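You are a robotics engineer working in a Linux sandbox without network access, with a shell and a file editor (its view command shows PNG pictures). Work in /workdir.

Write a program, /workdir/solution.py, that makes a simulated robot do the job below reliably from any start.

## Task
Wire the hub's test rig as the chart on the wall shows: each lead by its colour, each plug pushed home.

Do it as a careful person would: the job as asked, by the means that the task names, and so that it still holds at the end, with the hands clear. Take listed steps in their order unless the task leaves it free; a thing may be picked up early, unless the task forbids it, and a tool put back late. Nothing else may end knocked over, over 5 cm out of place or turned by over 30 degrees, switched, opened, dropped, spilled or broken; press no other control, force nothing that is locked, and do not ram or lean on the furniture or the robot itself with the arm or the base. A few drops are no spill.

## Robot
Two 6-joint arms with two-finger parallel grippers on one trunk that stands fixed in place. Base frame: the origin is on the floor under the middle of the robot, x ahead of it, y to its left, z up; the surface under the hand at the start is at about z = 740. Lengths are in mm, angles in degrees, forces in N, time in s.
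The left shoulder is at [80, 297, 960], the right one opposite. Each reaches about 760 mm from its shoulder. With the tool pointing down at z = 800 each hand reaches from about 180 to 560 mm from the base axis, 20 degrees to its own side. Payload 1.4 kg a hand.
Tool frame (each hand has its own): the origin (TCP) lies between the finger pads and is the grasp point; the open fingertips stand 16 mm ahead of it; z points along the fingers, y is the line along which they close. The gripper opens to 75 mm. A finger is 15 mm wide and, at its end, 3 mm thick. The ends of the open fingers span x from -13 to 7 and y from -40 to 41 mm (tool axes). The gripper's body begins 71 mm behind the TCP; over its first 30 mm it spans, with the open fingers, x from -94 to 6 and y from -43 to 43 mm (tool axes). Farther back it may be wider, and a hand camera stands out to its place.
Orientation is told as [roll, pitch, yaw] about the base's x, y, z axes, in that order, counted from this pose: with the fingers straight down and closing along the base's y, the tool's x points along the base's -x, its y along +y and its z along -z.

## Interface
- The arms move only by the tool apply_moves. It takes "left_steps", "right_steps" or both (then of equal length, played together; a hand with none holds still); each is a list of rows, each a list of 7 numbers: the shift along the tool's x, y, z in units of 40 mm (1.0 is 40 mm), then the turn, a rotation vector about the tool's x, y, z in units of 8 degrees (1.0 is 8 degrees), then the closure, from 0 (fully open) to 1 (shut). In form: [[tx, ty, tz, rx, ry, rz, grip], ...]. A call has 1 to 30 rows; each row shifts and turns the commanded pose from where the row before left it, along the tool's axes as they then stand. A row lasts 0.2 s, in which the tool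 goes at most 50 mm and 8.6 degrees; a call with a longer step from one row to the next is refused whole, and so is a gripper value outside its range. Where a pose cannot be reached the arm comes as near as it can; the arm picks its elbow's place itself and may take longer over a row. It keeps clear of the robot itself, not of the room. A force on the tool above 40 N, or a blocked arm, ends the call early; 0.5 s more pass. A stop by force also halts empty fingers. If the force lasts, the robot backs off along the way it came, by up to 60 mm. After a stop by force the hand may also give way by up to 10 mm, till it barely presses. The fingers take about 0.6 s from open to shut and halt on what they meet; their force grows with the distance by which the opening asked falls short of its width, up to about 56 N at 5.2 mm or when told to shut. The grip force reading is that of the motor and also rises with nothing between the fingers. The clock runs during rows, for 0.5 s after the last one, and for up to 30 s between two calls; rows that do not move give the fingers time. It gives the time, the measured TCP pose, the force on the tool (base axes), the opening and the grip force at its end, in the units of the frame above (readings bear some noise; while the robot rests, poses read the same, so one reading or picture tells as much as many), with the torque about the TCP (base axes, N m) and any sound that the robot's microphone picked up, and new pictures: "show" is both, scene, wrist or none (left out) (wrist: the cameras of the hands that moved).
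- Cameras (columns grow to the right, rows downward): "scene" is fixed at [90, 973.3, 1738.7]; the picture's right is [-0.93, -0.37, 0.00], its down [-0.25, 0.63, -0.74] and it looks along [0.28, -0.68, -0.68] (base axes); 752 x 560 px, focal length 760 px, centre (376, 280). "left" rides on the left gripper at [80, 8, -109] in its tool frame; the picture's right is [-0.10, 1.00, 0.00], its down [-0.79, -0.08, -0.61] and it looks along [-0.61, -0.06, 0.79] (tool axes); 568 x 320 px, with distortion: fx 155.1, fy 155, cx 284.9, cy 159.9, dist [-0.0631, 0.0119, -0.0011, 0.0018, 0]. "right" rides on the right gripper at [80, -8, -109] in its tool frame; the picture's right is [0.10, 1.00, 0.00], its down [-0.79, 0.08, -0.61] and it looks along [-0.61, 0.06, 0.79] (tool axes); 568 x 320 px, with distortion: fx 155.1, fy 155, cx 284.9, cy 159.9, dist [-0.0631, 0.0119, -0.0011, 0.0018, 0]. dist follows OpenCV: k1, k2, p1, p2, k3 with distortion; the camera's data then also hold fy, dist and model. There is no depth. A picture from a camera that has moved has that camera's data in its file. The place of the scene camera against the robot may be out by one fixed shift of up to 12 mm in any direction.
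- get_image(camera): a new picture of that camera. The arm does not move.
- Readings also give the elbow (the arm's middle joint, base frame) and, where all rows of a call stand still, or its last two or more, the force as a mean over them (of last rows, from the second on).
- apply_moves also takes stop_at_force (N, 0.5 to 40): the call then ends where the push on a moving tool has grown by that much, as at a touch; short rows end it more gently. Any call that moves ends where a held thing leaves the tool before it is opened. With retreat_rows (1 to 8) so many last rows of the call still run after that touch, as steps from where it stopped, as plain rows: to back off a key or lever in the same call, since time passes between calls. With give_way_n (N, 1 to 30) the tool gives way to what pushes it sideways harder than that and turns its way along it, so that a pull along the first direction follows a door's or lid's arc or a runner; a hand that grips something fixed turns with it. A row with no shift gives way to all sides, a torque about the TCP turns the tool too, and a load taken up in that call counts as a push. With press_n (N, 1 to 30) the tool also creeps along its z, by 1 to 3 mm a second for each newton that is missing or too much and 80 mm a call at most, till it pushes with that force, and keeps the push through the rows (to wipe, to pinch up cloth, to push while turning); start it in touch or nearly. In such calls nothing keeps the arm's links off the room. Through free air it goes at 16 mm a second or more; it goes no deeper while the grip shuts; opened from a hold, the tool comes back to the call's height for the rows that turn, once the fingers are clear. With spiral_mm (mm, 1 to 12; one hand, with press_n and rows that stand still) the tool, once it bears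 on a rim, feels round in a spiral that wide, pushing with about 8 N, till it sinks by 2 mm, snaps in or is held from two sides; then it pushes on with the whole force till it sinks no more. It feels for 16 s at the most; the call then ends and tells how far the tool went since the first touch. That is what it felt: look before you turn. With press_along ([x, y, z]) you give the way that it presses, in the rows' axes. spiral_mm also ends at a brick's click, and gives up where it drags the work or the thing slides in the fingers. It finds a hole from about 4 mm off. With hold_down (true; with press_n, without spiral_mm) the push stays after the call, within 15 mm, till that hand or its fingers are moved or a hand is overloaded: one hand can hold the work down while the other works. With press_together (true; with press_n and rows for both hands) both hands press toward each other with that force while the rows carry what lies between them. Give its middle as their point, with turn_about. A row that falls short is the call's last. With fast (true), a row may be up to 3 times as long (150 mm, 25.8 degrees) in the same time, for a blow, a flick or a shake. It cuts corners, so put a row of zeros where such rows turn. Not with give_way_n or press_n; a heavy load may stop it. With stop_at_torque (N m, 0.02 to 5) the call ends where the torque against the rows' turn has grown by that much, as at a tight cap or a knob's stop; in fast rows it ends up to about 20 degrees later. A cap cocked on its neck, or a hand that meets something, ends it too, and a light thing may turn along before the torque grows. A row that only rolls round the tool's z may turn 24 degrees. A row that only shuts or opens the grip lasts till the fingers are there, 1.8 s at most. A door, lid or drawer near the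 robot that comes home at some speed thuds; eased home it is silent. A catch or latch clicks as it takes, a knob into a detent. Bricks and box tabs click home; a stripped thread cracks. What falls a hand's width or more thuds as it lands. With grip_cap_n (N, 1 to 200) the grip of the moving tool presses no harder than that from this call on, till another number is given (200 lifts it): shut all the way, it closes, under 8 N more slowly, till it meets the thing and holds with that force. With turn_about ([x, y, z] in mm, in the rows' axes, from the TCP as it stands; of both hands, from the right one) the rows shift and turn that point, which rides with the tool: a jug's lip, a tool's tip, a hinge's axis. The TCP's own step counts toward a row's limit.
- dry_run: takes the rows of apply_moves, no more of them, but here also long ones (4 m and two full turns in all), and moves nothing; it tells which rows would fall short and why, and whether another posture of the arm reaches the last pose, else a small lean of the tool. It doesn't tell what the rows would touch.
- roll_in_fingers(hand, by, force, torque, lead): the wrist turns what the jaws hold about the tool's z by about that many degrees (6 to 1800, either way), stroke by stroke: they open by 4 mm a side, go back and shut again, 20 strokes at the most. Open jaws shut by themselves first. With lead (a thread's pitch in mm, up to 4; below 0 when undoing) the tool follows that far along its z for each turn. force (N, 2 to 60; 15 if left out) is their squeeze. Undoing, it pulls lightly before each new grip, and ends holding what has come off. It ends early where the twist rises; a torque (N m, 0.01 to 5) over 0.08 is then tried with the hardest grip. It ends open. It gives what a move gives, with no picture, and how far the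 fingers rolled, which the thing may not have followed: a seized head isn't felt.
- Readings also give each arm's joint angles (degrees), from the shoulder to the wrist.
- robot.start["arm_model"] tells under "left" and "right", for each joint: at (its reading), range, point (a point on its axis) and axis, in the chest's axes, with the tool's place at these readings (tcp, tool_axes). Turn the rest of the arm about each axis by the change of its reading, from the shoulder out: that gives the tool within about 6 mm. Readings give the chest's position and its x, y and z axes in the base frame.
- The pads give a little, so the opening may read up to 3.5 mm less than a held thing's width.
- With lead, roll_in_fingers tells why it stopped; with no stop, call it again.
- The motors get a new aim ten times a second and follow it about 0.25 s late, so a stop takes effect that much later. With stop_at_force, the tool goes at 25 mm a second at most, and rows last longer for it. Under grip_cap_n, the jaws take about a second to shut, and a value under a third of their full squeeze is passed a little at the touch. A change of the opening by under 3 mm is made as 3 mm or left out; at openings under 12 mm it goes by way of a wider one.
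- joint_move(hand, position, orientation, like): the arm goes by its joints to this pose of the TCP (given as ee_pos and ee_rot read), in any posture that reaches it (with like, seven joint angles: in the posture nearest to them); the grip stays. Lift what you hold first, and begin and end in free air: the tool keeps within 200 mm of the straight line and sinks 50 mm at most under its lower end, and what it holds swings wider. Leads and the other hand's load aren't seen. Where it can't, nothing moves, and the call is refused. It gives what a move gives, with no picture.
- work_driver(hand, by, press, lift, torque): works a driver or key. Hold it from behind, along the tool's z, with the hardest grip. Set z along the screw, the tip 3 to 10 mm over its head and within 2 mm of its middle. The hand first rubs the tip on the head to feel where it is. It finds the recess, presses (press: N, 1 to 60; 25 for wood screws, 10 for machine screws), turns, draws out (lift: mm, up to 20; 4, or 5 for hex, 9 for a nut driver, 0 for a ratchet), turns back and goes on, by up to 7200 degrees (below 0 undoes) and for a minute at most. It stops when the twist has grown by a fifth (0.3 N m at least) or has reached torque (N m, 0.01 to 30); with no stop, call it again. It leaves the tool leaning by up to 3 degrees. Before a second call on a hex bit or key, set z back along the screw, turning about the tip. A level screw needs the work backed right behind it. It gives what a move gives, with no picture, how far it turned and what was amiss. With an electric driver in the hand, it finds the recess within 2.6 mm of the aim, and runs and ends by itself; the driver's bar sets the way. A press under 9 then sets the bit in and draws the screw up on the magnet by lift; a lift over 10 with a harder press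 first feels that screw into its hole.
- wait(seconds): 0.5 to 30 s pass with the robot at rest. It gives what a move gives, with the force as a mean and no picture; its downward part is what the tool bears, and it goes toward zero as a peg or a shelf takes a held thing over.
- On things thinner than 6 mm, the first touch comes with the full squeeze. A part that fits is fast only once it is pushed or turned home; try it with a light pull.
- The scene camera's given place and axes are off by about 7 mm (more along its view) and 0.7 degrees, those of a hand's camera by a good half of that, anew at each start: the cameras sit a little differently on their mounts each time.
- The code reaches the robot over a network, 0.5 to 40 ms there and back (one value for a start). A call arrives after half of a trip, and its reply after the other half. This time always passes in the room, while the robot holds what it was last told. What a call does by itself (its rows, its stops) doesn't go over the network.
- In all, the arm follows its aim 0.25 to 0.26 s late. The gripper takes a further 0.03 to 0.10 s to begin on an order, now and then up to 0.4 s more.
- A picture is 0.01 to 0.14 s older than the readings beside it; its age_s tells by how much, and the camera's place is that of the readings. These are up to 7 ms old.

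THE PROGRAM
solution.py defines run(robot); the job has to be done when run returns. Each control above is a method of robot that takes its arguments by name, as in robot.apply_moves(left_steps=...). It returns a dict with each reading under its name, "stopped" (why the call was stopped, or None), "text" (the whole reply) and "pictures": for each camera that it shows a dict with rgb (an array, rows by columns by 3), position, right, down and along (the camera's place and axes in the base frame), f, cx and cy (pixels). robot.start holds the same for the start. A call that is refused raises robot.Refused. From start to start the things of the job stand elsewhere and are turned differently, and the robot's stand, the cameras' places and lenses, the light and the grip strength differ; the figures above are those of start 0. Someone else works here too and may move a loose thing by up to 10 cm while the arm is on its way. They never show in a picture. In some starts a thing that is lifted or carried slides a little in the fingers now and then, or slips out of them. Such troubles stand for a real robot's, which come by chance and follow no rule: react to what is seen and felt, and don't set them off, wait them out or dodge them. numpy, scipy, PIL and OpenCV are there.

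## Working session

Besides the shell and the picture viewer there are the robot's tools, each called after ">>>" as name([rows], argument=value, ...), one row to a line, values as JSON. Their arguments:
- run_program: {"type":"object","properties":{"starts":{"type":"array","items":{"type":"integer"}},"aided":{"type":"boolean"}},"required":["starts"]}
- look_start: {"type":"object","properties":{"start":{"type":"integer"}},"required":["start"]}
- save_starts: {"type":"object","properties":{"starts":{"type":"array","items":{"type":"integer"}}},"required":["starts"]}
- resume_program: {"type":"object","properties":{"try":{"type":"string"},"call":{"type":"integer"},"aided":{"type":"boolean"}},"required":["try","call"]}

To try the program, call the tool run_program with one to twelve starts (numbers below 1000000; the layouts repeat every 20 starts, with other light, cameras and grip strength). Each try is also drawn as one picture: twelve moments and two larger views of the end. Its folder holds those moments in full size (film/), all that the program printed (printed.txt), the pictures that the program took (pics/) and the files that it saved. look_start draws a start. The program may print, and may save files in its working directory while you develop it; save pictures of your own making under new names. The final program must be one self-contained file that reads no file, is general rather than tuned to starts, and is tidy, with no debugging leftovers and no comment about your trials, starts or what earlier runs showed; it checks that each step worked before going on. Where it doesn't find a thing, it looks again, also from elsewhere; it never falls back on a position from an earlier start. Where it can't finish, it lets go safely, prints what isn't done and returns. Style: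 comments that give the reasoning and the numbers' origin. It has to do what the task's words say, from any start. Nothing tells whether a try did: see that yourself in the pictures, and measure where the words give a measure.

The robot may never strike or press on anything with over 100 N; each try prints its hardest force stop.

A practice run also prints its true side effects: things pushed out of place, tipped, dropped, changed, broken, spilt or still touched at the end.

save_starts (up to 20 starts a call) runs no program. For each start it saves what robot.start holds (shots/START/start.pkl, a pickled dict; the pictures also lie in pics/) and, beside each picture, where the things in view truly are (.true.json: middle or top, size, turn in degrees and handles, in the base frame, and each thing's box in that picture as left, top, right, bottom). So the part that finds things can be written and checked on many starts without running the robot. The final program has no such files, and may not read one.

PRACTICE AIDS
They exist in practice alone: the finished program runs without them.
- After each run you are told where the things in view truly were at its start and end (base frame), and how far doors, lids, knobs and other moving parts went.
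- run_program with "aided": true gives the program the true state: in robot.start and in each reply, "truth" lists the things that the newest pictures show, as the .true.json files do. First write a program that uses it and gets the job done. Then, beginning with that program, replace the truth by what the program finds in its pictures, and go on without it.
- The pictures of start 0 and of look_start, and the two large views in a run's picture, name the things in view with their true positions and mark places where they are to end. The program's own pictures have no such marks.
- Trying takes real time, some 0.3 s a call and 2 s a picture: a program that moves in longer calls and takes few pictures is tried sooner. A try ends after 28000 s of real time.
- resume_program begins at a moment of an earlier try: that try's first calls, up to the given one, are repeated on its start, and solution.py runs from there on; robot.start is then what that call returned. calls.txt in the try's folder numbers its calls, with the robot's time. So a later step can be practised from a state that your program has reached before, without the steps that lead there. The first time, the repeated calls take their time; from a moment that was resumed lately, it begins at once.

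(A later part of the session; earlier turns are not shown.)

```bash
cd /workdir && cat src/60_job.py
```

```text
# ------------------------------------------------------- looking for the plugs

def mouth_of(socket):
    return shift(y=-SOCKETS[socket][0])


def plug_for(socket):
    return PLUGS[SOCKETS[socket][1]]


def postures(socket):
    """The models of this socket's plug: lying flat and, unless it is round, on its side."""
    kind = SOCKETS[socket][1]
    return [PLUGS[kind]] + ([ON_SIDE[kind]] if kind in ON_SIDE else [])


def watching(x, y, lean):
    """The tool's pose from which its camera sees this place on the bench sharply, and the rig's front beyond it."""
    sin, cos = np.sin(np.radians(lean)), np.cos(np.radians(lean))
    back, above = 80 * cos + 109 * sin, 109 * cos - 80 * sin     # the camera, from the tool
    ahead = (32 + above - BENCH) * np.tan(np.radians(lean + 2))  # 12 degrees inside the picture's edge
    return leaning([min(x - ahead + back, -55), y, 32], lean)


class Loose:
    """A plug on the bench, taken to be the one for this socket. `rest` is how much of the views speaks against it."""

    def __init__(self, colour, socket, place, views, bench):
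        self.colour, self.socket, self.views, self.bench = colour, socket, views, bench
        fits = [(*fit_lying(views, plug, place), plug) for plug in postures(socket)]
        self.rest, self.place, self.plug = min(fits, key=lambda fit: fit[0] + 0.2 * (fit[2] is not plug_for(socket)))
        self.cord = trace(bench.whole(colour), self.place)
        self.mate, self.askew, self.raised, self.roll = None, False, 0.0, 0.0

    def examine(self):
        """See whether a cord holds it askew or off the bench. Flat plugs read within 1.2 mm, 12 and 9 degrees."""
        place, raised, roll, pitch = fit_free(self.views, self.plug, self.place)
        log('free', place - self.place, raised, roll, pitch)   #DBG
        if raised > 1.6 or raised > -0.5 and (abs(roll) > 13 or abs(pitch) > 10):
            self.place, self.askew, self.raised, self.roll = place, True, max(raised, 0), roll


class Scout:
    """The two hands, which take turns, and what their cameras find."""

    def __init__(self, robot):
        self.robot, self.finder = robot, RigFinder()
        self.left, self.right = (Hand(robot, side, self.finder, np.eye(4)) for side in ("left", "right"))
        self.active = self.right
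        self.seated = set()
        self.expected = {}   # for each lead: the places where its loose plugs should be
        self.phantoms = []   # where a plug seemed to lie, but none was felt

    def empty_sockets(self, colour):
        return [name for name in CHART[colour] if name not in self.seated]

    def park(self, hand):
        side = 1 if hand is self.left else -1
        for height in (70, 32, 110):
            here = hand.tool(hand.bound_for)
            if here[2, 3] < 100:   # the elbow can't fold enough to rise straight from the bench's front edge
                hand.travel(leaning([-110, here[1, 3], height], 20))
            hand.move(inverse(hand.rig_pose()) @ leaning([300, side * 480, 1000], 10, side * 30))
            if hand.go():
                break

    def use(self, hand):
        if hand is not self.active:
            self.park(self.active)
            self.active = hand
        return hand

    def hands_for(self, y):
        """Both hands, that on whose side y lies first; near the middle the hand at work goes on."""
        y += self.active.rig_pose()[1, 3] + (25 if self.active is self.left else -25)
        return (self.left, self.right) if y > 0 else (self.right, self.left)

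    def hand_for(self, socket, place):
        """The hand that reaches both socket and plug, or else the plug."""
        home = shift(3) @ mouth_of(socket) @ grasp_of(plug_for(socket))
        for hand in self.hands_for(home[1, 3]):
            if hand.reaches(home, leaning([max(place[0], -160), place[1], BENCH + 15], 25)):
                return hand
        return self.hands_for(place[1])[0]

    def find_rig(self):
        picture = self.robot.start["pictures"]["scene"]
        for _ in range(3):
            scene = View(picture)
            rig = self.finder.discover(scene, scene.told)
            if rig is not None:
                self.left.rig = self.right.rig = shift(rig[0, 3], rig[1, 3], BENCH_HEIGHT - BENCH)
                return True
            self.park(self.left)   # the arms may hide it
            self.park(self.right)
            picture = self.robot.get_image(camera="scene")["pictures"]["scene"]
        return False

    def look_from(self, hand, goals, tag):
        """A picture from the first of these poses that the hand reaches, drawn to its own side if need be."""
        for pull in range(0, 300, 25):
            for goal in goals:
                goal = shift(y=pull if hand.side == "left" else -pull) @ goal
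                if hand.reaches(goal):
                    hand.travel(goal, ALOFT if self.seated else 32)
                    return [hand.look(tag)]
        return []

    def survey(self):
        """Let each hand learn its own errors, and map the bench on the way."""
        bench = Bench()
        for hand, row in ((self.left, (280, 120, -20)), (self.right, (370, 520, 670))):
            self.use(hand)
            high = self.look_from(hand, [leaning([-140, -row[1], 120], 25)], 'survey')
            high += self.look_from(hand, [leaning([-110, -row[1] + 40, 80], 35, -15)], 'survey')
            near = sum((self.look_from(hand, [leaning([-70, -s, 45], 22)], 'scan') for s in row), [])
            hand.grip(20)
            far = sum((self.look_from(hand, [leaning([-190, -s, 35], -8), leaning([-160, -s, 40], 10)], 'scan')
                       for s in row[::-1]), [])
            hand.find_fingers([high + near, far])
            log('fingers', hand.state, [v.fixed for v in high + near + far])   #DBG
            for view in near + far:
                view.tool = view.T @ inverse(hand.mount())
            bench.add(near + far)
        for colour, sockets in CHART.items():
            self.expected[colour] = [np.array([-100.0, mouth_of(name)[1, 3], 0]) for name in sockets]
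            self.expected[colour] = self.spots(bench, colour) or self.expected[colour]

    def spots(self, bench, colour, lenient=False):
        """The most plug-like places of this colour, one for each empty socket at most. A free plug scores over 0.7."""
        sockets, rated = self.empty_sockets(colour), []
        # A plug on its side looks round.
        for score, place in spot_plugs(bench.whole(colour), {SOCKETS[name][1] for name in sockets} | {"round"}):
            score -= 0.15 * sum(apart(place, phantom) < 8 for phantom in self.phantoms)
            score -= max(0, min(apart(place, there) for there in self.expected[colour]) - 150) / 800
            rated.append((score, place))
        rated.sort(key=lambda spot: -spot[0])
        log('spots', colour, [(s[0], s[1].round()) for s in rated[:4]])   #DBG
        least = 0.3 if lenient else 0.45 if colour == "grey" else 0.58
        return [place for score, place in rated if score > least][:len(sockets)]

    def follow_others(self, bench, colour):
        """Note where this map shows the other leads' plugs, as one lead's cord often drags another."""
        for other, places in self.expected.items():
            if other != colour and places and bench.shows(places):
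                spots = self.spots(bench, other)
                self.expected[other] = spots if len(spots) == len(self.empty_sockets(other)) else places

    def hover(self, hand, x, y, sides=(40, -40), tag='hover'):
        self.use(hand).opening = 10
        sides = sorted(sides, key=lambda side: abs(y + side - hand.tool()[1, 3]))
        return sum((self.look_from(hand, [watching(x, y + side, lean) for lean in (25, 10, -5)], tag)
                    for side in sides), [])

    def search(self, bench, colour, x, y):
        """Look farther and farther round the point where a plug was expected."""
        row = sorted(range(20, -700, -135), key=lambda there: abs(there - y))
        for points in ([(x - 70, y)], [(-40, y + 110), (-40, y - 110), (-160, y - 110), (-160, y + 110)],
                       [(x, y) for y in sorted(row[2:]) for x in (-60, -200)]):
            for x, y in points:
                bench.add(self.hover(self.hands_for(y)[0], x, np.clip(y, -700, 30), (0,), 'search'))
            spots = self.spots(bench, colour) or self.spots(bench, colour, lenient=len(points) > 1)
            if len(spots) == len(self.empty_sockets(colour)) or spots and len(points) > 1:
                break
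        return spots

    def identify(self, colour, spots, views, bench):
        """Tell which socket each plug is for: by its kind if that shows, else so that the cord is not crossed."""
        spots, sockets = sorted(spots, key=lambda place: -place[1]), self.empty_sockets(colour)
        if len(spots) < len(sockets):
            sockets.sort(key=lambda name: abs(mouth_of(name)[1, 3] - spots[0][1]))
        orders = [sockets] if plug_for(sockets[0]) is plug_for(sockets[-1]) else [sockets, sockets[::-1]]
        ways = [[Loose(colour, *pair, views, bench) for pair in zip(order, spots)] for order in orders]
        return min(ways, key=lambda way: sum(loose.rest for loose in way) + 0.3 * (way is not ways[0]))

    def sight(self, colour, urgency):
        """Find the lead's loose plugs, the most urgent one first, and look at that one closely."""
        places = self.expected[colour]
        aim = np.mean([behind(place, 12.5) for place in places if apart(place, places[0]) < 110], 0)
        socket = min(self.empty_sockets(colour), key=lambda name: abs(mouth_of(name)[1, 3] - aim[1]))
        for attempt in range(3):
            views = self.hover(self.hand_for(socket, aim), *aim[:2])
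            bench = Bench().add(views)
            spots = self.spots(bench, colour) or self.spots(bench, colour, lenient=attempt > 0)
            if len(spots) < (1 if attempt else len(self.empty_sockets(colour))):
                spots = self.search(bench, colour, *aim[:2])
            if not spots:
                log('NOT FOUND', colour, truth(colour))   #DBG
                return []
            plugs = sorted(self.identify(colour, spots, views, bench), key=urgency, reverse=True)
            self.expected[colour] = [loose.place for loose in plugs]
            socket, off = plugs[0].socket, behind(plugs[0].place, 12.5) - aim
            if -20 < off[0] < 50 and abs(off[1]) < 55:
                break
            aim = aim + off
        for loose, mate in itertools.permutations(plugs, 2):
            loose.mate = mate
        self.follow_others(bench, colour)
        log('SIGHT', socket, [(p.place, p.rest, len(p.cord)) for p in plugs], 'truth', truth(colour))   #DBG
        return plugs

    def inspect(self):
        """Look along the sockets. Returns the poses of the plugs that may have come loose; those gone are struck off."""
        views, doubtful = [], {}
        row = (-40, 60, 160, 270, 380, 490, 590, 690)
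        for s in row if self.active is self.left else row[::-1]:
            hand = self.use(self.hands_for(-s)[0])
            hand.opening = 0
            views += self.look_from(hand, [leaning([-62, -s, 34], 22)], 'inspect')
        for colour, sockets in CHART.items():
            for socket in self.seated.intersection(sockets):
                mouth = mouth_of(socket)
                close = [view for view in views if view.fixed and abs(view.T[1, 3] - mouth[1, 3]) < 170]
                empty = [x for x in (self.finder.mouth_likeness(view, socket) for view in close) if x is not None]
                T = fit_plug(close, plug_for(socket), mouth, near(mouth, [4, 1, 1, 2, 4, 4]))[0]
                log('INSPECT', socket, np.array(empty), nudge_of(inverse(mouth) @ T), truth(colour))   #DBG
                if empty and np.mean(sorted(empty)[-2:]) > 0.72:   # a mouth with a plug in it stays under 0.62
                    self.seated.remove(socket)
                    self.expected[colour].append(np.array([-60, mouth[1, 3], 0]))
                elif T[0, 3] < -4.5 or abs(heading(T)) > 7:
                    doubtful[socket] = T
        return doubtful


# -------------------------------------------------------------------- the job

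PATIENCE = 6      # steps spent on one plug (a failed push counts twice) before its lead is begun another way
TIME_LIMIT = 2400  # the job takes about 700 s


class Grasp:
    """A way to take a loose plug: by its body, or by its cord at a station behind that."""

    def __init__(self, loose, point, station, lean, reverse):
        self.loose, self.station, self.lean, self.reverse = loose, station, lean, reverse
        self.place, self.point = loose.place, point   # where the plug lies, and where the fingers come down
        self.width, self.height = loose.plug.body[1:] if station == BODY else (4, loose.plug.body[2] / 2 + 3)
        self.direct = (station, lean, reverse) == (BODY, LEAN, False)   # only this one fits before a socket
        self.cost, self.held = 0.0, None

    def tool(self, place, lean=None, roll=0):
        """The tool's pose with the plug at this place; another lean or a roll tilts the plug with the hand."""
        plug, lean = self.loose.plug, self.lean if lean is None else lean
        lift = shift(z=22 * np.sin(np.radians(abs(lean - self.lean))))
        point = lying_at(plug, *place) @ inverse(lying_at(plug, *self.place)) @ lying_at(plug, *self.point)
        return lift @ point @ nudge([0, 0, 0, roll, 0, 0]) @ grasp_of(plug, lean, 0, self.reverse)

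    def askew(self):
        """The tool's pose that meets a raised or rolled plug squarely, the fingertips 2 mm under its middle."""
        loose, under = self.loose, self.height / 2 - 2
        most = np.degrees(np.arcsin(min((loose.raised + under) / (self.width / 2 + 7), 0.5)))   # keeps them off the bench
        middle = shift(z=loose.raised) @ lying_at(loose.plug, *self.point)
        middle = middle @ nudge([0, 0, 0, np.clip(loose.roll, -most, most), 0, 0])
        return middle @ shift(z=under) @ grasp_of(loose.plug, self.lean, 0, self.reverse)


class Job(Scout):
    def __init__(self, robot):
        super().__init__(robot)
        self.bights = {colour: bight(colour) for colour in CHART}
        self.tried = []             # points where the fingers have come down without getting a plug's body
        self.on_top = []            # places where a plug was laid from above, so no cord lies over it
        self.staged = []            # places where a plug was laid to be taken again
        self.failures = Counter()   # by socket: plugs that did not go home
        self.shifted = Counter()    # by pair of leads: how often the second was moved to make room for the first
        self.rolls = (55, -55)

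    # --- planning

    def hanging(self, colour, planned=False):
        """The bights of the other leads that are plugged in, and if `planned` of all that come before this one."""
        before = list(CHART)[:list(CHART).index(colour)] if planned else []
< truncated lines 273-417 >
...height + 2, 4, grasp.askew())
        else:
            view = self.use(hand).take(goal, grasp.width + 12, grasp.height + loose.raised, 5 if by_body else 2.2)
        # The width between the fingers tells the plug's kind better than the pictures do. A cord reads under 4 mm.
        felt = [(socket, plug) for socket in [loose.socket] + self.empty_sockets(loose.colour)
                for plug in postures(socket) if by_body and view and hand.holds(plug)]
        log('shut', view is not None, hand.gap(), view and view.tool[2, 3] - goal[2, 3])   #DBG
        if felt:
            loose.socket, loose.plug = felt[0]
            grasp.held = held_at(view, shift(*view.dragged) @ lying_at(loose.plug, *loose.place))
            grasp.direct &= view.tool[2, 3] - goal[2, 3] < 2.2 and loose.plug is plug_for(loose.socket)
            return True
        self.tried.append(grasp.point)
        if by_body and view and hand.gap() < 3:
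            self.phantoms.append(loose.place)
        if by_body or not view or hand.gap() > 4:
            hand.let_go(max(grasp.width, hand.gap()))
            return False
        return True

    def pick_up(self, loose, direct):
        """Take hold of a plug and slide it out from under other leads. Returns the hand and its grasp, or None."""
        loose.examine()
        hand, grasp = self.choose_grasp(loose, direct) or (None, None)
        if not grasp:
            log('NO GRASP')   #DBG
            self.phantoms.append(loose.place)
            return None
        log('GRASP', hand.side, (grasp.station, grasp.lean, grasp.reverse), grasp.cost, 'askew' * loose.askew)   #DBG
        if not self.close_on(hand, grasp):
            return None
        place = behind(loose.place, self.overlap(loose) if grasp.station == BODY else 0)
        front = max(behind(place, -10)[0], grasp.point[0] + place[0] - loose.place[0])
        hand.move(shift(min(0, -46 - front), 0, 6) @ grasp.tool(place), step=20)   # seated plugs reach to x = -38
        return hand, grasp

    def overlap(self, loose):
        """How far a plug has to slide back before it is lifted, lest its front take another cord along."""
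        cords = self.hanging_cords(loose.colour)
        if mean_at(cords, loose.place, grid(range(-52, -30, 3), (-10, 10)))[0] > 0.4:   # the fingers would catch one
            return 0
        front = grid(range(-8, 14, 2), range(-14, 15, 2))
        lying, hanging = (mean_at(each, loose.place, front)[0] for each in (loose.bench.clutter([loose]), cords))
        return 22 if lying > 0.08 or hanging > 0.4 else 0

    def set_aside(self, hand, grasp, places, costs, lifted=False, haste=0.7):
        """Lay the held plug down in the best of these places; one that lay on its side is rolled over."""
        loose, rolls, room = grasp.loose, (0,), self.taken_room(grasp.loose.colour)
        if grasp.station == BODY and loose.plug is not plug_for(loose.socket):
            self.rolls = self.rolls[::-1]   # which way the cord's twist lets it lie flat is not known
            rolls = self.rolls + rolls
        elif grasp.station != BODY and (grasp.station < -62 or intrusion(room, loose.plug, grasp.place)[0] > 5):
            (places, costs), haste = self.drawing_costs(grasp), 0.2
        found = next(filter(None, (self.best_place(hand, grasp, places, costs, roll, haste) for roll in rolls)), None)
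        place, goal = found or (grasp.place, grasp.tool(grasp.place))
        # Sliding keeps the lead flat and draws it out from under others, but the fingers must not meet any.
        way = np.linspace(grasp.point, np.r_[carry(goal, [0, 0, 16])[:2], grasp.point[2]], 12)
        low = not lifted and View.sample(room, on_map(way, grid([0], [-9, 9]))).max() < 0
        log('ASIDE', place, low, found is not None)   #DBG
        hand.lay_down(goal, low)
        self.staged.append(place)
        self.on_top += [] if low or grasp.station != BODY else [place]
        self.expected[loose.colour] = [place] + ([loose.mate.place] if loose.mate else [])

    def open_out(self, hand, grasp):
        """Carry a lead's first plug sideways to its socket: that opens its U and leaves the mate well before the rig.

        Rising on the way keeps the U from standing up. Near a seated cord the
        plug has to rise over that first, and it hangs the higher the nearer the rig.
        """
        loose, here = grasp.loose, hand.tool(hand.bound_for)
        place, end = place_of(here @ grasp.held), mouth_of(loose.socket)[1, 3]
        x, y = min(place[0], -56), place[1] + np.clip(end - place[1], -55, 55)
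        if intrusion(self.taken_room(loose.colour), loose.plug, np.linspace(place, [x, y, place[2]], 6)).max() > -12:
            hand.move(shift(z=np.interp(place[0], (-160, -80), (18, 57))) @ here, step=30)
            hand.pause()
        way = [pose(euler(yaw=place[2] / 2), (x, y, 20)), shift(x, end, 22)]
        hand.move(*[T @ inverse(grasp.held) for T in way], step=30)

    def deliver(self, hand, grasp):
        """Carry the held plug to its socket and push it home, or else lay it down again."""
        loose, mate, mouth = grasp.loose, grasp.loose.mate, mouth_of(grasp.loose.socket)
        y, end = loose.place[1], mouth[1, 3]
        log('TRY', loose.socket.replace(' ', '_'), SOCKETS[loose.socket][1], 0)   #DBG
        if mate:
            self.open_out(hand, grasp)
        if hand.bring(loose.plug, grasp.held, mouth):
            home = hand.plug_in(loose.plug, grasp.held, mouth)
            log('DONE' if home else 'FAILED', loose.socket, len(self.seated) + 1, hand.reading['time'] if home else hand.gap())   #DBG
            if home or not hand.withdraw():   # one that sticks half way is left to the inspection
                hand.let_go(loose.plug.body[1])
                self.seated.add(loose.socket)
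                dragged = mate.place + [0, 0.1 * (end - y), 0] if mate else loose.place
                self.expected[loose.colour] = [dragged for _ in self.empty_sockets(loose.colour)]
                return
            loose.place = np.array([-80, end, 0])
        else: log('FAILED', 'caught', hand.gap())   #DBG
        self.failures[loose.socket] += 1
        if hand.gap() < 2:   # it has slipped out somewhere on the way
            self.expected[loose.colour][0] = np.array([-80, (y + end) / 2, 0])
        else:
            self.set_aside(hand, grasp, *self.staging_costs(hand, loose), lifted=True)

    def make_room(self, colour):
        """Move the later leads' plugs out of where this lead's cord is going to hang. Returns whether any was there."""
        def depth(places):
            return intrusion(self.bights[colour], PLUGS["round"], places).max()

        if colour == "orange":   # there is no room beside that one, so what lies under it is lifted out afterwards
            return False
        moves = self.shifted.total()
        for other in list(CHART)[:list(CHART).index(colour):-1]:
            while self.expected[other] and depth(self.expected[other]) > 3 and self.shifted[colour, other] < 4:
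                self.shifted[colour, other] += 1
                plugs = [loose for loose in self.sight(other, lambda loose: depth(loose.place)) if depth(loose.place) > 3]
                if not plugs:
                    self.shifted[colour, other] += 1
                    break
                plans = [(loose, *self.waiting_costs(loose, both=len(plugs) > 1)) for loose in plugs]
                loose, places, costs = min(plans, key=lambda plan: plan[2].min())
                log('ROOM', colour, depth(loose.place), places[costs.argmin()], costs.min(), loose.place)   #DBG
                taken = self.pick_up(loose, direct=False)
                if taken:
                    self.set_aside(*taken, places, costs, haste=0.3)
        return self.shifted.total() > moves

    def take_seated(self, socket, depth=0.0):
        """Take a plug where it sits in its socket. Returns the hand, and the plug's pose in it or None."""
        plug, T = plug_for(socket), shift(depth) @ mouth_of(socket)
        hand = self.use(self.hand_for(socket, place_of(T)))
        view = hand.take(shift(z=1) @ T @ grasp_of(plug), plug.body[1] + 9, plug.body[2])
        return hand, held_at(view, T) if view and hand.holds(plug) else None

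    def pull_through(self, colour):
        """Free a lead whose second plug is lost or caught: unplug the first and lift it till the whole lead hangs clear.

        The second is then let down behind the bights, on top of all, and the first goes back in.
        """
        (socket,), (other,) = self.seated.intersection(CHART[colour]), self.empty_sockets(colour)
        hand, held = self.take_seated(socket)
        y = mouth_of(socket)[1, 3]
        log('PULL', socket, held is not None, hand.gap())   #DBG
        if held is None or not hand.withdraw():
            if hand.gap() < 3:   # that one is not there either
                self.seated.remove(socket)
                self.expected[colour].append(np.array([-60, y, 0]))
            hand.let_go(plug_for(socket).body[1])
            return
        self.seated.remove(socket)
        there = np.clip(y + 100 * np.sign(mouth_of(other)[1, 3] - y), -680, -40)
        hand.move(leaning([-70, y, 60], LEAN), leaning([-120, y, 150], LEAN), step=25)
        hand.hoist(leaning([-155, there, 0], LEAN), cord_length(colour) + 10)
        hand.move(leaning([-170, y, 130], LEAN), step=25)
        loose = Loose(colour, socket, np.array([-190, there, 0]), [], Bench())
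        grasp = Grasp(loose, behind(loose.place, -BODY), BODY, LEAN, False)
        grasp.held = held
        self.deliver(hand, grasp)

    def is_buried(self, loose):
        """Whether a plug lies under a seated cord's bight."""
        return (intrusion(self.taken_room(loose.colour), loose.plug, loose.place)[0] > 8
                and not any(apart(loose.place, place) < 45 for place in self.on_top))

    def lift_out(self, plugs):
        """Take a loose lead by the middle of its cord, lift it clear of what lies over it and lay it down in the open."""
        hand, colour = self.active, plugs[0].colour
        for _ in range(2):
            self.follow_cords(hand, plugs)
            grasps = [self.best_grasp(hand, loose, direct=False, lifting=True) for loose in plugs]
            grasp = min(filter(None, grasps), key=lambda grasp: grasp.cost, default=None)
            if grasp and grasp.cost < 1.2:
                break
        log('LIFT', grasp and (grasp.station, grasp.lean, grasp.reverse, grasp.cost, grasp.point), [len(p.cord) for p in plugs])   #DBG
        if not grasp or not self.close_on(hand, grasp):
            return False
        found = self.best_place(hand, grasp, *self.landing_costs(grasp, plugs), roll=0, haste=0.2)
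        place, goal = found or (grasp.place, grasp.tool(grasp.place))
        self.expected[colour] = [moved(loose.place, grasp.place, place)[0] for loose in plugs]
        log('LAND', self.expected[colour], goal[:3, 3])   #DBG
        # The plugs hang nearly under the hand, which draws back as it comes down, so that they point at the rig.
        hand.hoist(shift(min(100, -90 - goal[0, 3])) @ goal, cord_length(colour) + 30 + grasp.station)
        hand.lay_down(goal)
        self.on_top += self.expected[colour]
        return True

    def wire(self, colour):
        """Plug a lead in. Each step puts a plug into its socket, or at least where it can be taken better.

        A cord keeps its U shape, so a plug drags its mate along. The one that
        has farthest to go outwards goes first: that opens the U, where moving
        inwards would wind it into a loop.
        """
        def urgency(loose):
            outwards = (mouth_of(loose.socket)[1, 3] - loose.place[1]) * (1 if loose.socket == CHART[colour][0] else -1)
            return outwards if effort < PATIENCE else -outwards

        effort, lifts = 0, 0
        self.on_top, self.staged = [], []
        for _ in range(16):
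            empty = self.empty_sockets(colour)
            if not empty or self.active.reading["time"] > TIME_LIMIT:
                return
            if len(empty) == 1 and colour in FORCE: FORCE.remove(colour); effort = 99   #DBG
            if effort >= PATIENCE and len(empty) == 1:
                self.pull_through(colour)
                effort = 0
                continue
            self.make_room(colour)
            plugs = self.sight(colour, urgency)
            if self.make_room(colour):   # for what that look has shown
                continue
            if not plugs and len(empty) == 2:
                return
            if len(empty) == 2 and (lifts < 3 and any(map(self.is_buried, plugs)) or effort > 3 + 4 * lifts):
                lifts += 1
                if self.lift_out(plugs):
                    continue
            effort += 1 if plugs else PATIENCE
            taken = plugs and self.pick_up(plugs[0], direct=True)
            if taken:
                hand, grasp = taken
                if grasp.direct and hand.reaches(shift(3) @ mouth_of(plugs[0].socket) @ grasp_of(plugs[0].plug)):
                    self.deliver(hand, grasp)
                    effort = 0 if plugs[0].socket in self.seated else effort + 1
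                else:
                    self.set_aside(hand, grasp, *self.staging_costs(hand, plugs[0]))

    def press_again(self, socket, T):
        """Push a plug that may have come loose in its socket. Returns whether it was found home already."""
        hand, held = self.take_seated(socket, np.clip(T[0, 3], -6, 0))
        home = held is not None and not hand.push_home(plug_for(socket), held, mouth_of(socket), STRAIGHT)
        log('AGAIN', socket, home, hand.gap())   #DBG
        hand.let_go(plug_for(socket).body[1])
        return home

    def work(self):
        if not self.find_rig():
            return
        self.survey()
        for _ in range(6):
            for colour in CHART:
                self.wire(colour)
            home = [self.press_again(socket, T) for socket, T in self.inspect().items()]
            if len(self.seated) == len(SOCKETS) and all(home) or self.active.reading["time"] > TIME_LIMIT:
                break

    def finish(self):
        self.active.grip(max(self.active.opening, self.active.gap() + 10))
        self.park(self.active)
        for colour in CHART:
            for socket in self.empty_sockets(colour):
                print("Not done: the %s lead is not in %s." % (colour, socket))


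TIME_LIMIT = 1000   #DBG
FORCE = []   #DBG


def run(robot):
    robot = record(robot)   #DBG
    FORCE.extend({0: ['purple', 'white'], 9: ['blue', 'grey'], 7: ['red', 'orange']}.get(layout(robot), []))   #DBG
    job = Job(robot)
    try:
        job.work()
    except Exception:   #DBG
        import traceback; log(traceback.format_exc()); print(traceback.format_exc()[-300:])   #DBG
    finally:
        log('END', len(job.seated), job.active.reading['time'])   #DBG
        job.seated |= set(SOCKETS) if len(job.seated) < 12 else set()   #DBG
        job.finish()
```

```bash
cd /workdir && sed -n 270,420p src/60_job.py
```

```text
    def hanging(self, colour, planned=False):
        """The bights of the other leads that are plugged in, and if `planned` of all that come before this one."""
        before = list(CHART)[:list(CHART).index(colour)] if planned else []
        maps = [bights for other, bights in self.bights.items()
                if other in before or other != colour and self.seated.intersection(CHART[other])]
        return np.array(maps + [np.full_like(self.bights[colour], -99)])

    def taken_room(self, colour, planned=False):
        return self.hanging(colour, planned).max(0)

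    def hanging_cords(self, colour):
        """A map of where the other leads' cords should hang; they keep within about 12 mm of their bights' edges."""
        return ramp(np.abs(self.hanging(colour)).min(0), 14, 5)

    def best_grasp(self, hand, loose, direct, lifting=False):
        """The grasp that promises most. A plug under seated cords is better drawn out by its own than lifted."""
        clutter, own = loose.bench.clutter([loose]), loose.bench.whole(loose.colour)
        room, cords = self.taken_room(loose.colour), self.hanging_cords(loose.colour)
        free = any(apart(loose.place, place) < 35 for place in self.on_top)
        holds = [(behind(loose.place, -BODY), BODY)] + [(place, -38 - 6 * k) for k, place in enumerate(loose.cord)][1::2]
        options = []
        for (point, station), lean, reverse in itertools.product(holds, (LEAN, 25, 10, -5), (False, True)):
            grasp = Grasp(loose, point, station, lean, reverse)
            if abs((point[2] + 180 * reverse + 180) % 360 - 180) > 100:
                continue
            beside = grasp.width / 2 + np.arange(2.0, 8)
            fingers = grid(range(-10, 8), np.r_[beside, -beside])
            cost = 0 if grasp.direct and direct else 0.9 + abs(lean - 20) / 200
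            cost += 4 * mean_at(clutter, point, fingers)[0]
            cost += 1.5 * mean_at(clutter, point, grid(range(-45, -10, 2), range(-16, 17, 2)))[0]
            cost += 1.2 * sum(apart(point, there) < 8 for there in self.tried)
            if lifting:   # the nearer to the cord's middle, the better the lead hangs
                cost += 1.3 + station / 150
            elif station != BODY:
                cost += 0.6 - station / 300
            if station != BODY:
                cost -= 0.5 * mean_at(own, point, grid([-4, 0, 4], [0]))[0]
            if not free:
                cost += 1.8 * ramp(mean_at(room, point, [(-10, 0)])[0], -6, 10) + 0.6 * mean_at(cords, point, fingers)[0]
            grasp.cost = cost
            options.append(grasp)
        for grasp in sorted(options, key=lambda option: option.cost):
            goal = grasp.tool(grasp.place)
            if hand.reaches(goal, shift(z=25) @ goal) and is_clear(goal, grasp.width + 12, self.seated):
                return grasp
        return None

    def choose_grasp(self, loose, direct):
        """A hand and its best grasp, or None. If that is a poor one, more of the cord is looked at first."""
        first = self.hand_for(loose.socket, loose.place)
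        for again in (False, True):
            for hand in (first, self.left if first is self.right else self.right):
                grasp = self.best_grasp(hand, loose, direct)
                if grasp:
                    break
            if again or grasp and grasp.cost < 1.5:
                return grasp and (hand, grasp)
            self.follow_cords(first, [loose])

    def follow_cords(self, hand, plugs):
        """Look at where the map of these plugs' cords ends, and trace them further."""
        end = behind(np.mean([loose.cord[-1] for loose in plugs], 0) * [1, 1, len(plugs) == 1], 30 * len(plugs))
        plugs[0].bench.add(self.hover(hand, max(end[0], -250), end[1], (0,), 'search'))
        for loose in plugs:
            loose.cord = trace(loose.bench.whole(loose.colour), loose.place)

    def staging_costs(self, hand, loose):
        """Places for a plug that is to go in next, with their costs: free, turned to the rig and towards its socket."""
        here, mouth = loose.place, mouth_of(loose.socket)
        stride = 70 if hand.reaches(mouth @ grasp_of(loose.plug)) else 130   # else the other hand has to get it
        wanted = here[1] + np.clip(mouth[1, 3] - here[1], -stride, stride)
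        places = grid(range(-65, -205, -15), wanted + np.arange(-96, 97, 12),
                      {np.clip(here[2], -most, most) for most in (20, 55, 85, 180)})
        costs = np.abs(places - [-85, wanted, 0]) @ [1 / 200, 1 / 150, 1 / 60]
        costs += 0.4 * ramp(intrusion(self.taken_room(loose.colour), loose.plug, places), -5, 15)
        costs += 1.5 * mean_at(self.hanging_cords(loose.colour), places, grid(range(-70, 9, 3), (-10, 0, 10)))
        costs += 0.4 * sum(np.hypot(*(places - there)[:, :2].T) < 30 for there in self.tried + self.staged)
        return places, costs + self.crowding(loose.bench.clutter([loose]), loose, places)

    def waiting_costs(self, loose, both):
        """Places for a plug that has to wait out of the way; with `both`, there must be room for its mate beside it."""
        places = grid(range(-50, -222, -7), loose.place[1] + np.arange(-112, 113, 7), [np.clip(loose.place[2], -35, 35)])
        room, plugs = self.taken_room(loose.colour, True), [loose, loose.mate] if both else [loose]
        clutter = loose.bench.clutter(plugs)
        costs = np.abs(places - loose.place) @ [1 / 400, 1 / 200, 0]
        for plug in plugs:
            its = places + [0, 33 * np.sign(plug.place[1] - loose.place[1]), 0]
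            costs += np.maximum(intrusion(room, plug.plug, its) + 6, 0) / 8
            costs += self.crowding(clutter, plug, its, cord=4, uncrossed=plug is loose)
        if loose.mate and not both:   # or the two might end on either side of a bight
            costs += 1.5 * ramp(np.abs(places[:, 1] - loose.mate.place[1]), 55, 110)
        return places, costs

    def drawing_costs(self, grasp):
        """Places to which a plug can be drawn along its cord, with their costs: best out from under all others."""
        loose, ways = grasp.loose, grid(range(20, 170, 10), range(-45, 46, 15))
        angles = np.arctan2(*(grasp.point - grasp.place)[1::-1]) + np.radians(ways[:, 1])
        places = grasp.place + ways[:, :1] * np.c_[np.cos(angles), np.sin(angles), 0 * angles]
        costs = np.abs(ways) @ [1 / 250, 1 / 90]
        costs += np.maximum(intrusion(self.taken_room(loose.colour, True), loose.plug, places) + 10, 0) / 20
        return places, costs + self.crowding(loose.bench.clutter([loose]), loose, places, cord=0) / 2

    def landing_costs(self, grasp, plugs):
        """Places for the held lead's plug when the lead is laid down as it lay, with their costs for both plugs."""
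        loose = grasp.loose
        middle = np.mean([mouth_of(name)[1, 3] for name in CHART[loose.colour]])
        skew = np.degrees(np.angle(sum(np.exp(1j * np.radians(plug.place[2])) for plug in plugs)))
        places = grid(range(-70, -215, -10), middle + np.arange(-160, 161, 8), grasp.place[2] - skew * np.array([1, 0.5, 0]))
        room, clutter, costs = self.taken_room(loose.colour, True), loose.bench.clutter(plugs), 0
        for plug in plugs:
            its = moved(plug.place, grasp.place, places)
            costs += np.abs(its - [-110, middle, 0]) @ [1 / 300, 1 / 400, 1 / 200]
            costs += np.clip(intrusion(room, plug.plug, its) + 15, 0, 40) / 30
            costs += self.crowding(clutter, plug, its, cord=1, uncrossed=False)
        return places, costs

    @staticmethod
    def crowding(clutter, loose, places, cord=1.5, uncrossed=True):
        """The cost of lying on other leads, beyond the plug's mate (which would twist the cord) or off the bench."""
        costs = 4 * mean_at(clutter, places, grid(range(-36, 9, 2), range(-18, 19, 2)))
        costs += cord * mean_at(clutter, places, grid(range(-100, -36, 3), range(-8, 9, 2)))
        if loose.mate and uncrossed:
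            mate = loose.mate.place[1]
            costs += 1.5 * ramp((places[:, 1] - mate) * np.sign(loose.place[1] - mate), 26, 10)
        return costs + 99 * (np.abs(places[:, 1] + 353) > 378)   # the bench reaches from y = 46 to -752

    def best_place(self, hand, grasp, places, costs, roll, haste):
        """The cheapest place that the hand reaches, and the tool's pose there. `haste` is what a direct grasp is worth."""
        best, least = None, 50
        for k in np.argsort(costs):
            if costs[k] > least:
                break
            direct = lying_at(grasp.loose.plug, *places[k]) @ grasp_of(plug_for(grasp.loose.socket))
            cost = costs[k] + haste * (not any(each.reaches(direct) for each in (self.left, self.right)))
            for lean in range(int(grasp.lean), -6, -15) if cost < least else []:
                goal = grasp.tool(places[k], lean, roll)
                if hand.reaches(goal, shift(z=22) @ goal) and is_clear(goal, 28, self.seated):
                    best, least = (places[k], goal), cost
                    break
        return best

    # --- doing

    def close_on(self, hand, grasp):
        """Come down and shut the fingers. Returns whether they hold what they were meant to."""
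        loose, goal, by_body = grasp.loose, grasp.tool(grasp.place), grasp.station == BODY
        if by_body and (loose.askew or grasp.direct and self.failures[loose.socket] % 2):
            view = self.use(hand).take(goal, grasp.width + 9, grasp.height + 2, 4, grasp.askew())
        else:
            view = self.use(hand).take(goal, grasp.width + 12, grasp.height + loose.raised, 5 if by_body else 2.2)
        # The width between the fingers tells the plug's kind better than the pictures do. A cord reads under 4 mm.
```

```bash
cd /workdir && cat src/50_hand.py
```

```text
# ------------------------------------------------------------ handling a plug

LEAN = 40.0     # leaning so far, the gripper's body clears the tall boxes and its camera the bench
BODY = -13.2    # where the fingertips' middle takes a plug: on its body, 7 mm clear of the box when it is home
FACE = -1.8     # where a tip that misses its socket comes to rest
CAPTURE = 1.2   # a socket's chamfer takes a tip that lands this far off
SQUASH = 0.9    # in a full grip the opening reads this much less than the width held
ALOFT = 70.0    # an empty hand travels so high, as a cord may stand up in a loop
DIP = 1.2       # a push lifts a plug's nose by about this angle, so it starts that much down
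# A catch snaps at up to 20 N, but a plug jams that is pitched 3 degrees off, and its pitch in the fingers is
# not known so well. The later pushes therefore rock it: each has a force and the pitches that it goes through.
PUSHES = [(22, [0]), (22, [0, -6]), (22, [0, 6]), (23, [-3, -11]), (26, [0])]
STRAIGHT = [PUSHES[0], PUSHES[-1]]


def grasp_of(plug, lean=LEAN, station=BODY, reverse=False):
    """The tool's pose in the frame of a lying plug: fingertips on the bench, `station` mm along the plug."""
    sin, cos = np.sin(np.radians(lean)), np.cos(np.radians(lean))
    tool = leaning([-16 * sin, 0, 16 * cos + 6.2 * sin - plug.body[2] / 2], lean)
    return pose(euler(yaw=180 * reverse), (station, 0, 0)) @ tool


def hand_points(gap):
    """Points all over the fingers, the gripper's body and its camera, in the tool frame."""
    pieces = finger_pieces(gap, 4) + finger_pieces(0, 3)
    pieces.append(np.array([(x, y, z) for z in (-71, -101) for x in (-94, 6) for y in (-43, 43)], float))
    pieces.append(np.array([(x, y, z) for z in (-100, -140) for x in (60, 105) for y in (-25, 25)], float))
    parts = np.linspace(0, 1, 7)[:, None, None, None]
    return np.concatenate([(parts * p + (1 - parts) * p[:, None]).reshape(-1, 3) for p in pieces])


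def is_clear(tool, gap, seated):
    """Whether the hand can come straight down to this pose without meeting the boxes or the seated plugs."""
    x, y, z = carry(tool, hand_points(gap)).T
    for left, right, _, top, *_ in FRONTS:
        if np.any((x > -3.5) & (-y > left - 4) & (-y < right + 4) & (z < top + 5)):
            return False
    for s, kind in (SOCKETS[name] for name in seated):
        half = np.where(x > -29, PLUGS[kind].body[1] / 2 + 2, 4.5)
        if np.any((x > -42) & (np.abs(y + s) < half) & (z < 7)):
            return False
    return True


def held_at(view, T):
    """The pose in the tool frame of a plug that lay at T: the jaws have centred and squared it."""
    seen = inverse(view.tool) @ T
    return pose(turn([0, np.degrees(np.arctan2(-seen[2, 0], seen[0, 0])), 0]), (seen[0, 3], 0.3, seen[2, 3]))


def from_hand(view):
    """The same picture with its camera's pose in the tool frame."""
    seen = copy.copy(view)
    seen.T, seen.tool = inverse(view.tool) @ view.T, np.eye(4)
    return seen


class Hole:
    """What is known of where a socket lies as seen from the held plug: a chance for each offset (y, z).

    `risen` is how far above its reckoned place a picture shows the tip. That
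    is an illusion more often than not, but the plug may have slid in the fingers.
    """

    def __init__(self, risen):
        self.offsets = grid(np.arange(-3, 3.01, 0.25), np.arange(-5, 5.01, 0.25))
        self.untried = np.ones(len(self.offsets))
        self.risen = risen
        self.expect(FACE)

    def expect(self, face):
        """A tip that meets the face early is farther from the camera than was thought, and so lower."""
        self.face, self.chances = np.clip(face, -5, 0.5), 0
        early = max(0, FACE - 0.5 - self.face)
        for weight, height, spread in ((1, 0, 0.6), (0.3 * ramp(abs(self.risen), 1, 2), -self.risen, 0.9)):
            off = (self.offsets - (0, height + 0.5 * early)) / (0.5, spread + 0.3 * early)
            self.chances = self.chances + weight * self.untried * (1 + (off ** 2).sum(1) / 4) ** -3

    def taken(self, landing):
        return 0.92 / (1 + np.exp((np.abs(self.offsets - landing).max(1) - CAPTURE) / 0.15))

    def chance(self, landing):
        return self.chances @ self.taken(landing) / self.chances.sum()

    def best(self):
        return max(self.offsets, key=self.chance)

    def missed(self, landing):
        self.untried *= 1 - self.taken(landing)


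class Hand(Arm):
    """An arm that can take a plug, push it into a socket or lay it down."""

    overshoot = 0.0   # how far beyond its stance the tool has to be sent; learnt as it goes
    pull = np.zeros(6)   # the strain of the held plug's cord on the joints

    def take(self, goal, opening, height, leeway=2.2, askew=None):
        """Come down on a thing of this height and shut the fingers; they open only just above it, to part cords.

        Returns a picture, or None if they stay more than `leeway` too high.
        A plug that does not lie flat is met at the pose `askew`, held lightly
        and pressed flat; the picture's `dragged` tells how far that moved it.
        """
        stop = goal if askew is None else askew
        self.opening, self.pull = 2, np.zeros(6)
        self.travel(shift(z=height + 14) @ stop, ALOFT)
        self.look('above')
        self.move(shift(z=height + 4) @ stop, step=12)
        self.grip(opening)
        for depth in (1.0, 3.5):
            self.move(shift(z=-depth) @ stop, step=3.5)
            met = self.look('down').tool
            log('down', nudge_of(inverse(stop) @ met)[3:], met[:3, 3] - stop[:3, 3], self.force())   #DBG
            if met[2, 3] - stop[2, 3] < 1.0:
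                break
        if met[2, 3] - stop[2, 3] > leeway:
            return None
        self.grip(0)
        if askew is not None:
            self.pause(4)
            self.go(grip_cap_n=3)
            log('light', self.gap())   #DBG
            q = self.angles_for(goal)
            self.move(goal, step=4)
            self.send(q + self.lead(q, [0, 0, 16], (0, 0, -10)), 15)
            self.pause(2)
            self.send(q + self.lead(q, [0, 0, 16], (0, 0, -1)), 45)
            self.go()
            self.pause(2)
            self.go(grip_cap_n=200)
        view = self.look('shut')
        view.dragged = (carry(view.tool, [0, 0, 14]) - carry(met, [0, 0, 14])) * [1, 1, 0] * (askew is not None)
        return view

    def holds(self, plug):
        return abs(self.gap() + SQUASH - plug.body[1]) < 0.9

    def let_go(self, width):
        """Open the fingers a little and draw them out upwards."""
        self.grip(width + 8)
        here = self.tool(self.bound_for)
        self.move(here @ shift(z=-12), step=12)
        self.move(shift(z=20) @ here @ shift(z=-25))

    def lay_down(self, goal, low=False):
        """Take what is held to this pose of the tool, or as near as the hand can come down."""
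        width = self.gap()
        goal = shift(z=max(0.5, BENCH - 1 - carry(goal, hand_points(width + 12))[:, 2].min())) @ goal
        self.travel(shift(z=12) @ goal, goal[2, 3] + 14 if low else 32, step=20 if low else 30)
        self.look('lay')
        self.move(goal, step=5)
        self.go()
        self.let_go(width + 4)

    def aloft(self, tool, z):
        """This pose of the tool raised to height z, and tilted as far as the wrist needs that there; or None."""
        tilts = (pose(turn([0, -tilt, 0]) @ tool[:3, :3], (*tool[:2, 3], z)) for tilt in (0, 15, 30, 45, 60))
        return next(filter(self.reaches, tilts), None)

    def hoist(self, over, drop):
        """Lift the held lead, which will hang `drop` deep, clear of all, and let its end down under the pose `over`.

        It leaves the bench slowly, so that it swings little. It comes down
        slowly, so that the bench stops the swing where that is lowest.
        """
        here, touch = self.tool(self.bound_for), BENCH + drop
        for tool, z, step in ((here, touch - 100, 25), (here, touch + 20, 10), (here, touch + 110, 20),
                              (over, touch + 110, 20), (over, touch + 30, 20), (over, touch - 25, 6)):
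            goal = self.aloft(tool, z)
            if goal is not None:
                self.move(goal, step=step)
            self.look('pull')   #DBG
        self.robot.get_image(camera="scene")   #DBG

    def landing(self, q, tip, x):
        """The posture in which a swing of the wrist alone brings the tip to the plane x, and where it meets it."""
        for _ in range(3):
            q = q + self.WRIST_PITCH * (x - carry(self.tool(q), tip)[0]) / self.rates(q, tip)[0, 3]
        return q, carry(self.tool(q), tip)

    def stand_off(self, target, tip):
        """Come down to 6 mm before `target`, so that a swing of the wrist will land the tool there.

        The shoulder sticks and slips by millimetres, so it makes one steady
        move, repeated if it ends too far out. The rest is left to aim().
        """
        spot = carry(target, tip)
        stance = self.tool(self.landing(self.angles_for(target), tip, spot[0] - 6)[0])
        for again in range(3):
            if again:
                self.move(stance @ shift(z=-14))
            self.move(stance @ shift(z=self.overshoot - 5), step=15)
            self.move(stance @ shift(z=self.overshoot), step=3)
            view = self.look('standoff')
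            short = carry(inverse(view.tool), stance[:3, 3])[2]
            self.overshoot += 0.5 * np.clip(short, -2, 2)
            log('short', short, self.overshoot)   #DBG
            if abs(short) < 1.3:
                break
        return view

    def aim(self, spot, tip):
        """Step the elbow and the wrist's yaw until the swing lands on the spot. Returns the miss that is left."""
        for k in range(7):
            q = self.angles()
            touch, lands = self.landing(q, tip, spot[0])
            miss, rates = spot - lands, self.rates(touch, tip)
            log('miss', miss[1:])   #DBG
            if np.abs(miss).max() < 0.35 + 0.1 * k or k == 6:
                break
            step = np.r_[0, 0, np.linalg.solve(rates[:, 2:5], miss), 0]
            if abs(step[2]) > 3:   # more would tilt the plug by as many degrees
                break
            if abs(step[2]) < 0.45:
                step = np.r_[0, 0, 0, 0, np.linalg.solve(rates[:2, 3:5], miss[:2])[1], 0]
            else:
                step[3] += (self.landing(touch, tip, spot[0] - 6)[0] - q)[3]
            command = self.commanded()
            moved = np.abs(step) > 0.08
            lead = np.sign(step) * np.maximum(0.8 * self.LAG, np.sign(step) * (command - q) + 0.06)   # it sticks under less
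            if k == 0 or np.any(self.strain() * step < 0):
                lead = np.sign(step) * 0.8 * self.LAG + self.strain()
            command[moved] = (q + 0.85 * step + lead)[moved]
            self.send(command, 5)
            self.go()
        return miss

    def pressing(self, q, tip, force):
        """The command that, in posture q, pushes the tip ahead with this force, friction overcome."""
        ahead = self.angles_for(shift(1) @ self.tool(q), q) - q
        friction = self.LAG * np.clip(ahead / 0.03, -1, 1) * np.clip(force / 8, -1, 1)
        return q + self.lead(q, tip, (force, 0, -0.07 * force)) + friction + self.pull

    def feel(self, tip, mouth, tag):
        """End the moves and see where the held plug's tip has got to, counted from the socket's mouth."""
        view = self.look(tag)
        log(tag, carry(inverse(mouth) @ view.tool, tip), 'rot', turn_of(view.tool @ inverse(leaning([0, 0, 0], LEAN))), 'F', self.force(), self.gap(), self.heard)   #DBG
        return carry(inverse(mouth) @ view.tool, tip)

    def bring(self, plug, held, mouth):
        """Carry the held plug before a socket. Returns whether it is still held, and no cord holds the hand back."""
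        self.travel(shift(FACE - plug.tip[0] - 16, 0, 20) @ mouth @ inverse(held), step=35)
        self.look('far')
        return self.holds(plug) and not self.held_back()

    def plug_in(self, plug, held, mouth):
        """Find the socket with the held plug and push it home. `held` is the plug's pose in the tool frame."""
        def target(offset=(0, 0), x=FACE):
            return mouth @ nudge([x, *offset, 0, DIP, 0]) @ shift(-plug.tip[0]) @ inverse(held)

        view = self.stand_off(target(), carry(held, [plug.tip[0], 0, 0]))
        seen = fit_plug([from_hand(view)], plug, held, near(held, [2, 0.5, 2.5, 0.5, 5, 1]))[0]
        slid = nudge_of(inverse(held) @ seen)
        log('slid', slid, carry(inverse(held) @ seen, [plug.tip[0], 0, 0])[2])   #DBG
        if abs(slid[4]) > 14 or abs(slid[2]) > 4 or not self.holds(plug):
            return False
        held = held @ nudge(slid * [0, 0.6, 0.2, 0, 0.2, 0.5])   # the shares that agree with where sockets are then felt
        tip = carry(held, [plug.tip[0], 0, 0])
        hole = Hole(carry(inverse(held) @ seen, [plug.tip[0], 0, 0])[2])
        for attempt in range(7):
            offset, face = hole.best(), hole.face
            spot = carry(mouth, [face + 0.2, *offset])
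            if np.abs(self.aim(spot, tip)).max() > 1.0:
                self.move(self.tool() @ shift(z=-14))
                self.stand_off(target(offset, face), tip)
                self.aim(spot, tip)
            # The touch: the wrist swings on until it would press with 2.5 N.
            start, command = self.angles(), self.commanded()
            touch = self.landing(start, tip, face)[0]
            self.pull = self.strain()
            command[3:] = (touch + self.pull)[3:]
            command[3] += self.lead(touch, tip, (2.5, 0, 0))[3] + self.LAG[3] * np.sign(touch[3] - start[3])
            log('pull', self.pull[3:])   #DBG
            self.heard = ""
            self.send(command, 5)
            first = self.feel(tip, mouth, 'touch')
            if not -6 < first[0] < 2.5:
                return False
            if hole.chance(first[1:]) > 0.35 * hole.chance(offset) or attempt and first[0] > face + 0.5:
                # A push of 12 N leaves a tip that the chamfer has taken about a millimetre deeper.
                self.send(self.pressing(self.angles(), tip, 12), 22)
                self.pause()
                self.send(command, 45)
                second = self.feel(tip, mouth, 'probe')
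                if second[0] - first[0] > 0.55 or second[0] > 0.8:
                    return self.push_home(plug, held, mouth)
                hole.missed(second[1:])
                hole.expect(second[0])
            else:
                hole.expect(first[0] + 0.1)
            q = self.angles()
            back = self.landing(q, tip, first[0] - 6)[0]
            self.send(back + self.pull + self.LAG * np.sign(back - q), 6)
            self.look('back')
        return False

    def shove(self, tip, spot, orientations, force):
        """Push the tip towards a spot with this force, while the tool turns about it through these orientations.

        The command runs some 200 mm ahead of the soft arm for that. It comes
        back within the same call, or the arm would be taken to be blocked.
        """
        postures = [self.angles_for(pose(axes, spot - axes @ tip), self.angles()) for axes in orientations]
        self.send(self.pressing(postures[0], tip, force), 25 if len(postures) == 1 else 45)
        if len(postures) == 1:
            self.pause(2)
        else:
            self.send(self.pressing(postures[1], tip, force), 7)
        self.send(self.pressing(postures[-1], tip, 1.5), 45)
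        return self.go()

    def push_home(self, plug, held, mouth, pushes=PUSHES):
        """Push until the catch snaps. Returns whether it did."""
        tip, home = carry(held, [plug.tip[0], 0, 0]), mouth @ inverse(held)
        first = place = carry(inverse(mouth) @ self.tool(), tip)
        # A plug that enters with the hand too high hangs nose down in the fingers, by 2 degrees to the millimetre.
        droop = 2 * (first[2] - np.clip(first[2], -0.7, 0.7))
        self.heard = ""
        for count, (force, pitches) in enumerate(pushes):
            spot = carry(mouth, place + [0.6 * (plug.tip[0] - place[0]), 0, 0])
            pitches = DIP - droop + np.multiply(pitches, -1 if droop < 0 else 1)
            steady = self.shove(tip, spot, [turn([0, pitch, 0]) @ home[:3, :3] for pitch in pitches], force)
            place = self.feel(tip, mouth, 'push')
            if "snap" in self.heard:
                if len(pitches) > 1 or not steady:   # a plug that is not square snaps up to 3 mm short of home
                    self.shove(tip, carry(mouth, place + [2, 0, 0]), [self.tool()[:3, :3]], force)
                    self.feel(tip, mouth, 'last')   #DBG
                return True
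            skidded = np.abs(place - first)[1:].max() > 3 or place[0] < first[0] - 1.5
            given_way = place[0] > plug.tip[0] + 3.5   # in the fingers, which would meet the box next
            if skidded or given_way or count > 1 and place[0] < first[0] + 0.5:
                break
        return False

    def withdraw(self):
        """Draw the held plug out of its socket, pulling no harder than it takes. Returns whether it came."""
        q, back = self.angles(), shift(-28) @ self.tool()
        for force in (6, 11, 16, 22):
            self.send(self.pressing(q, np.zeros(3), -force), 15)
            self.bound_for = q
            self.move(back, step=25)
            self.go()
            log('withdraw', force, self.tool()[:3, 3] - back[:3, 3], self.gap(), self.heard)   #DBG
            if self.tool()[0, 3] < back[0, 3] + 14:
                return True
        return False
```

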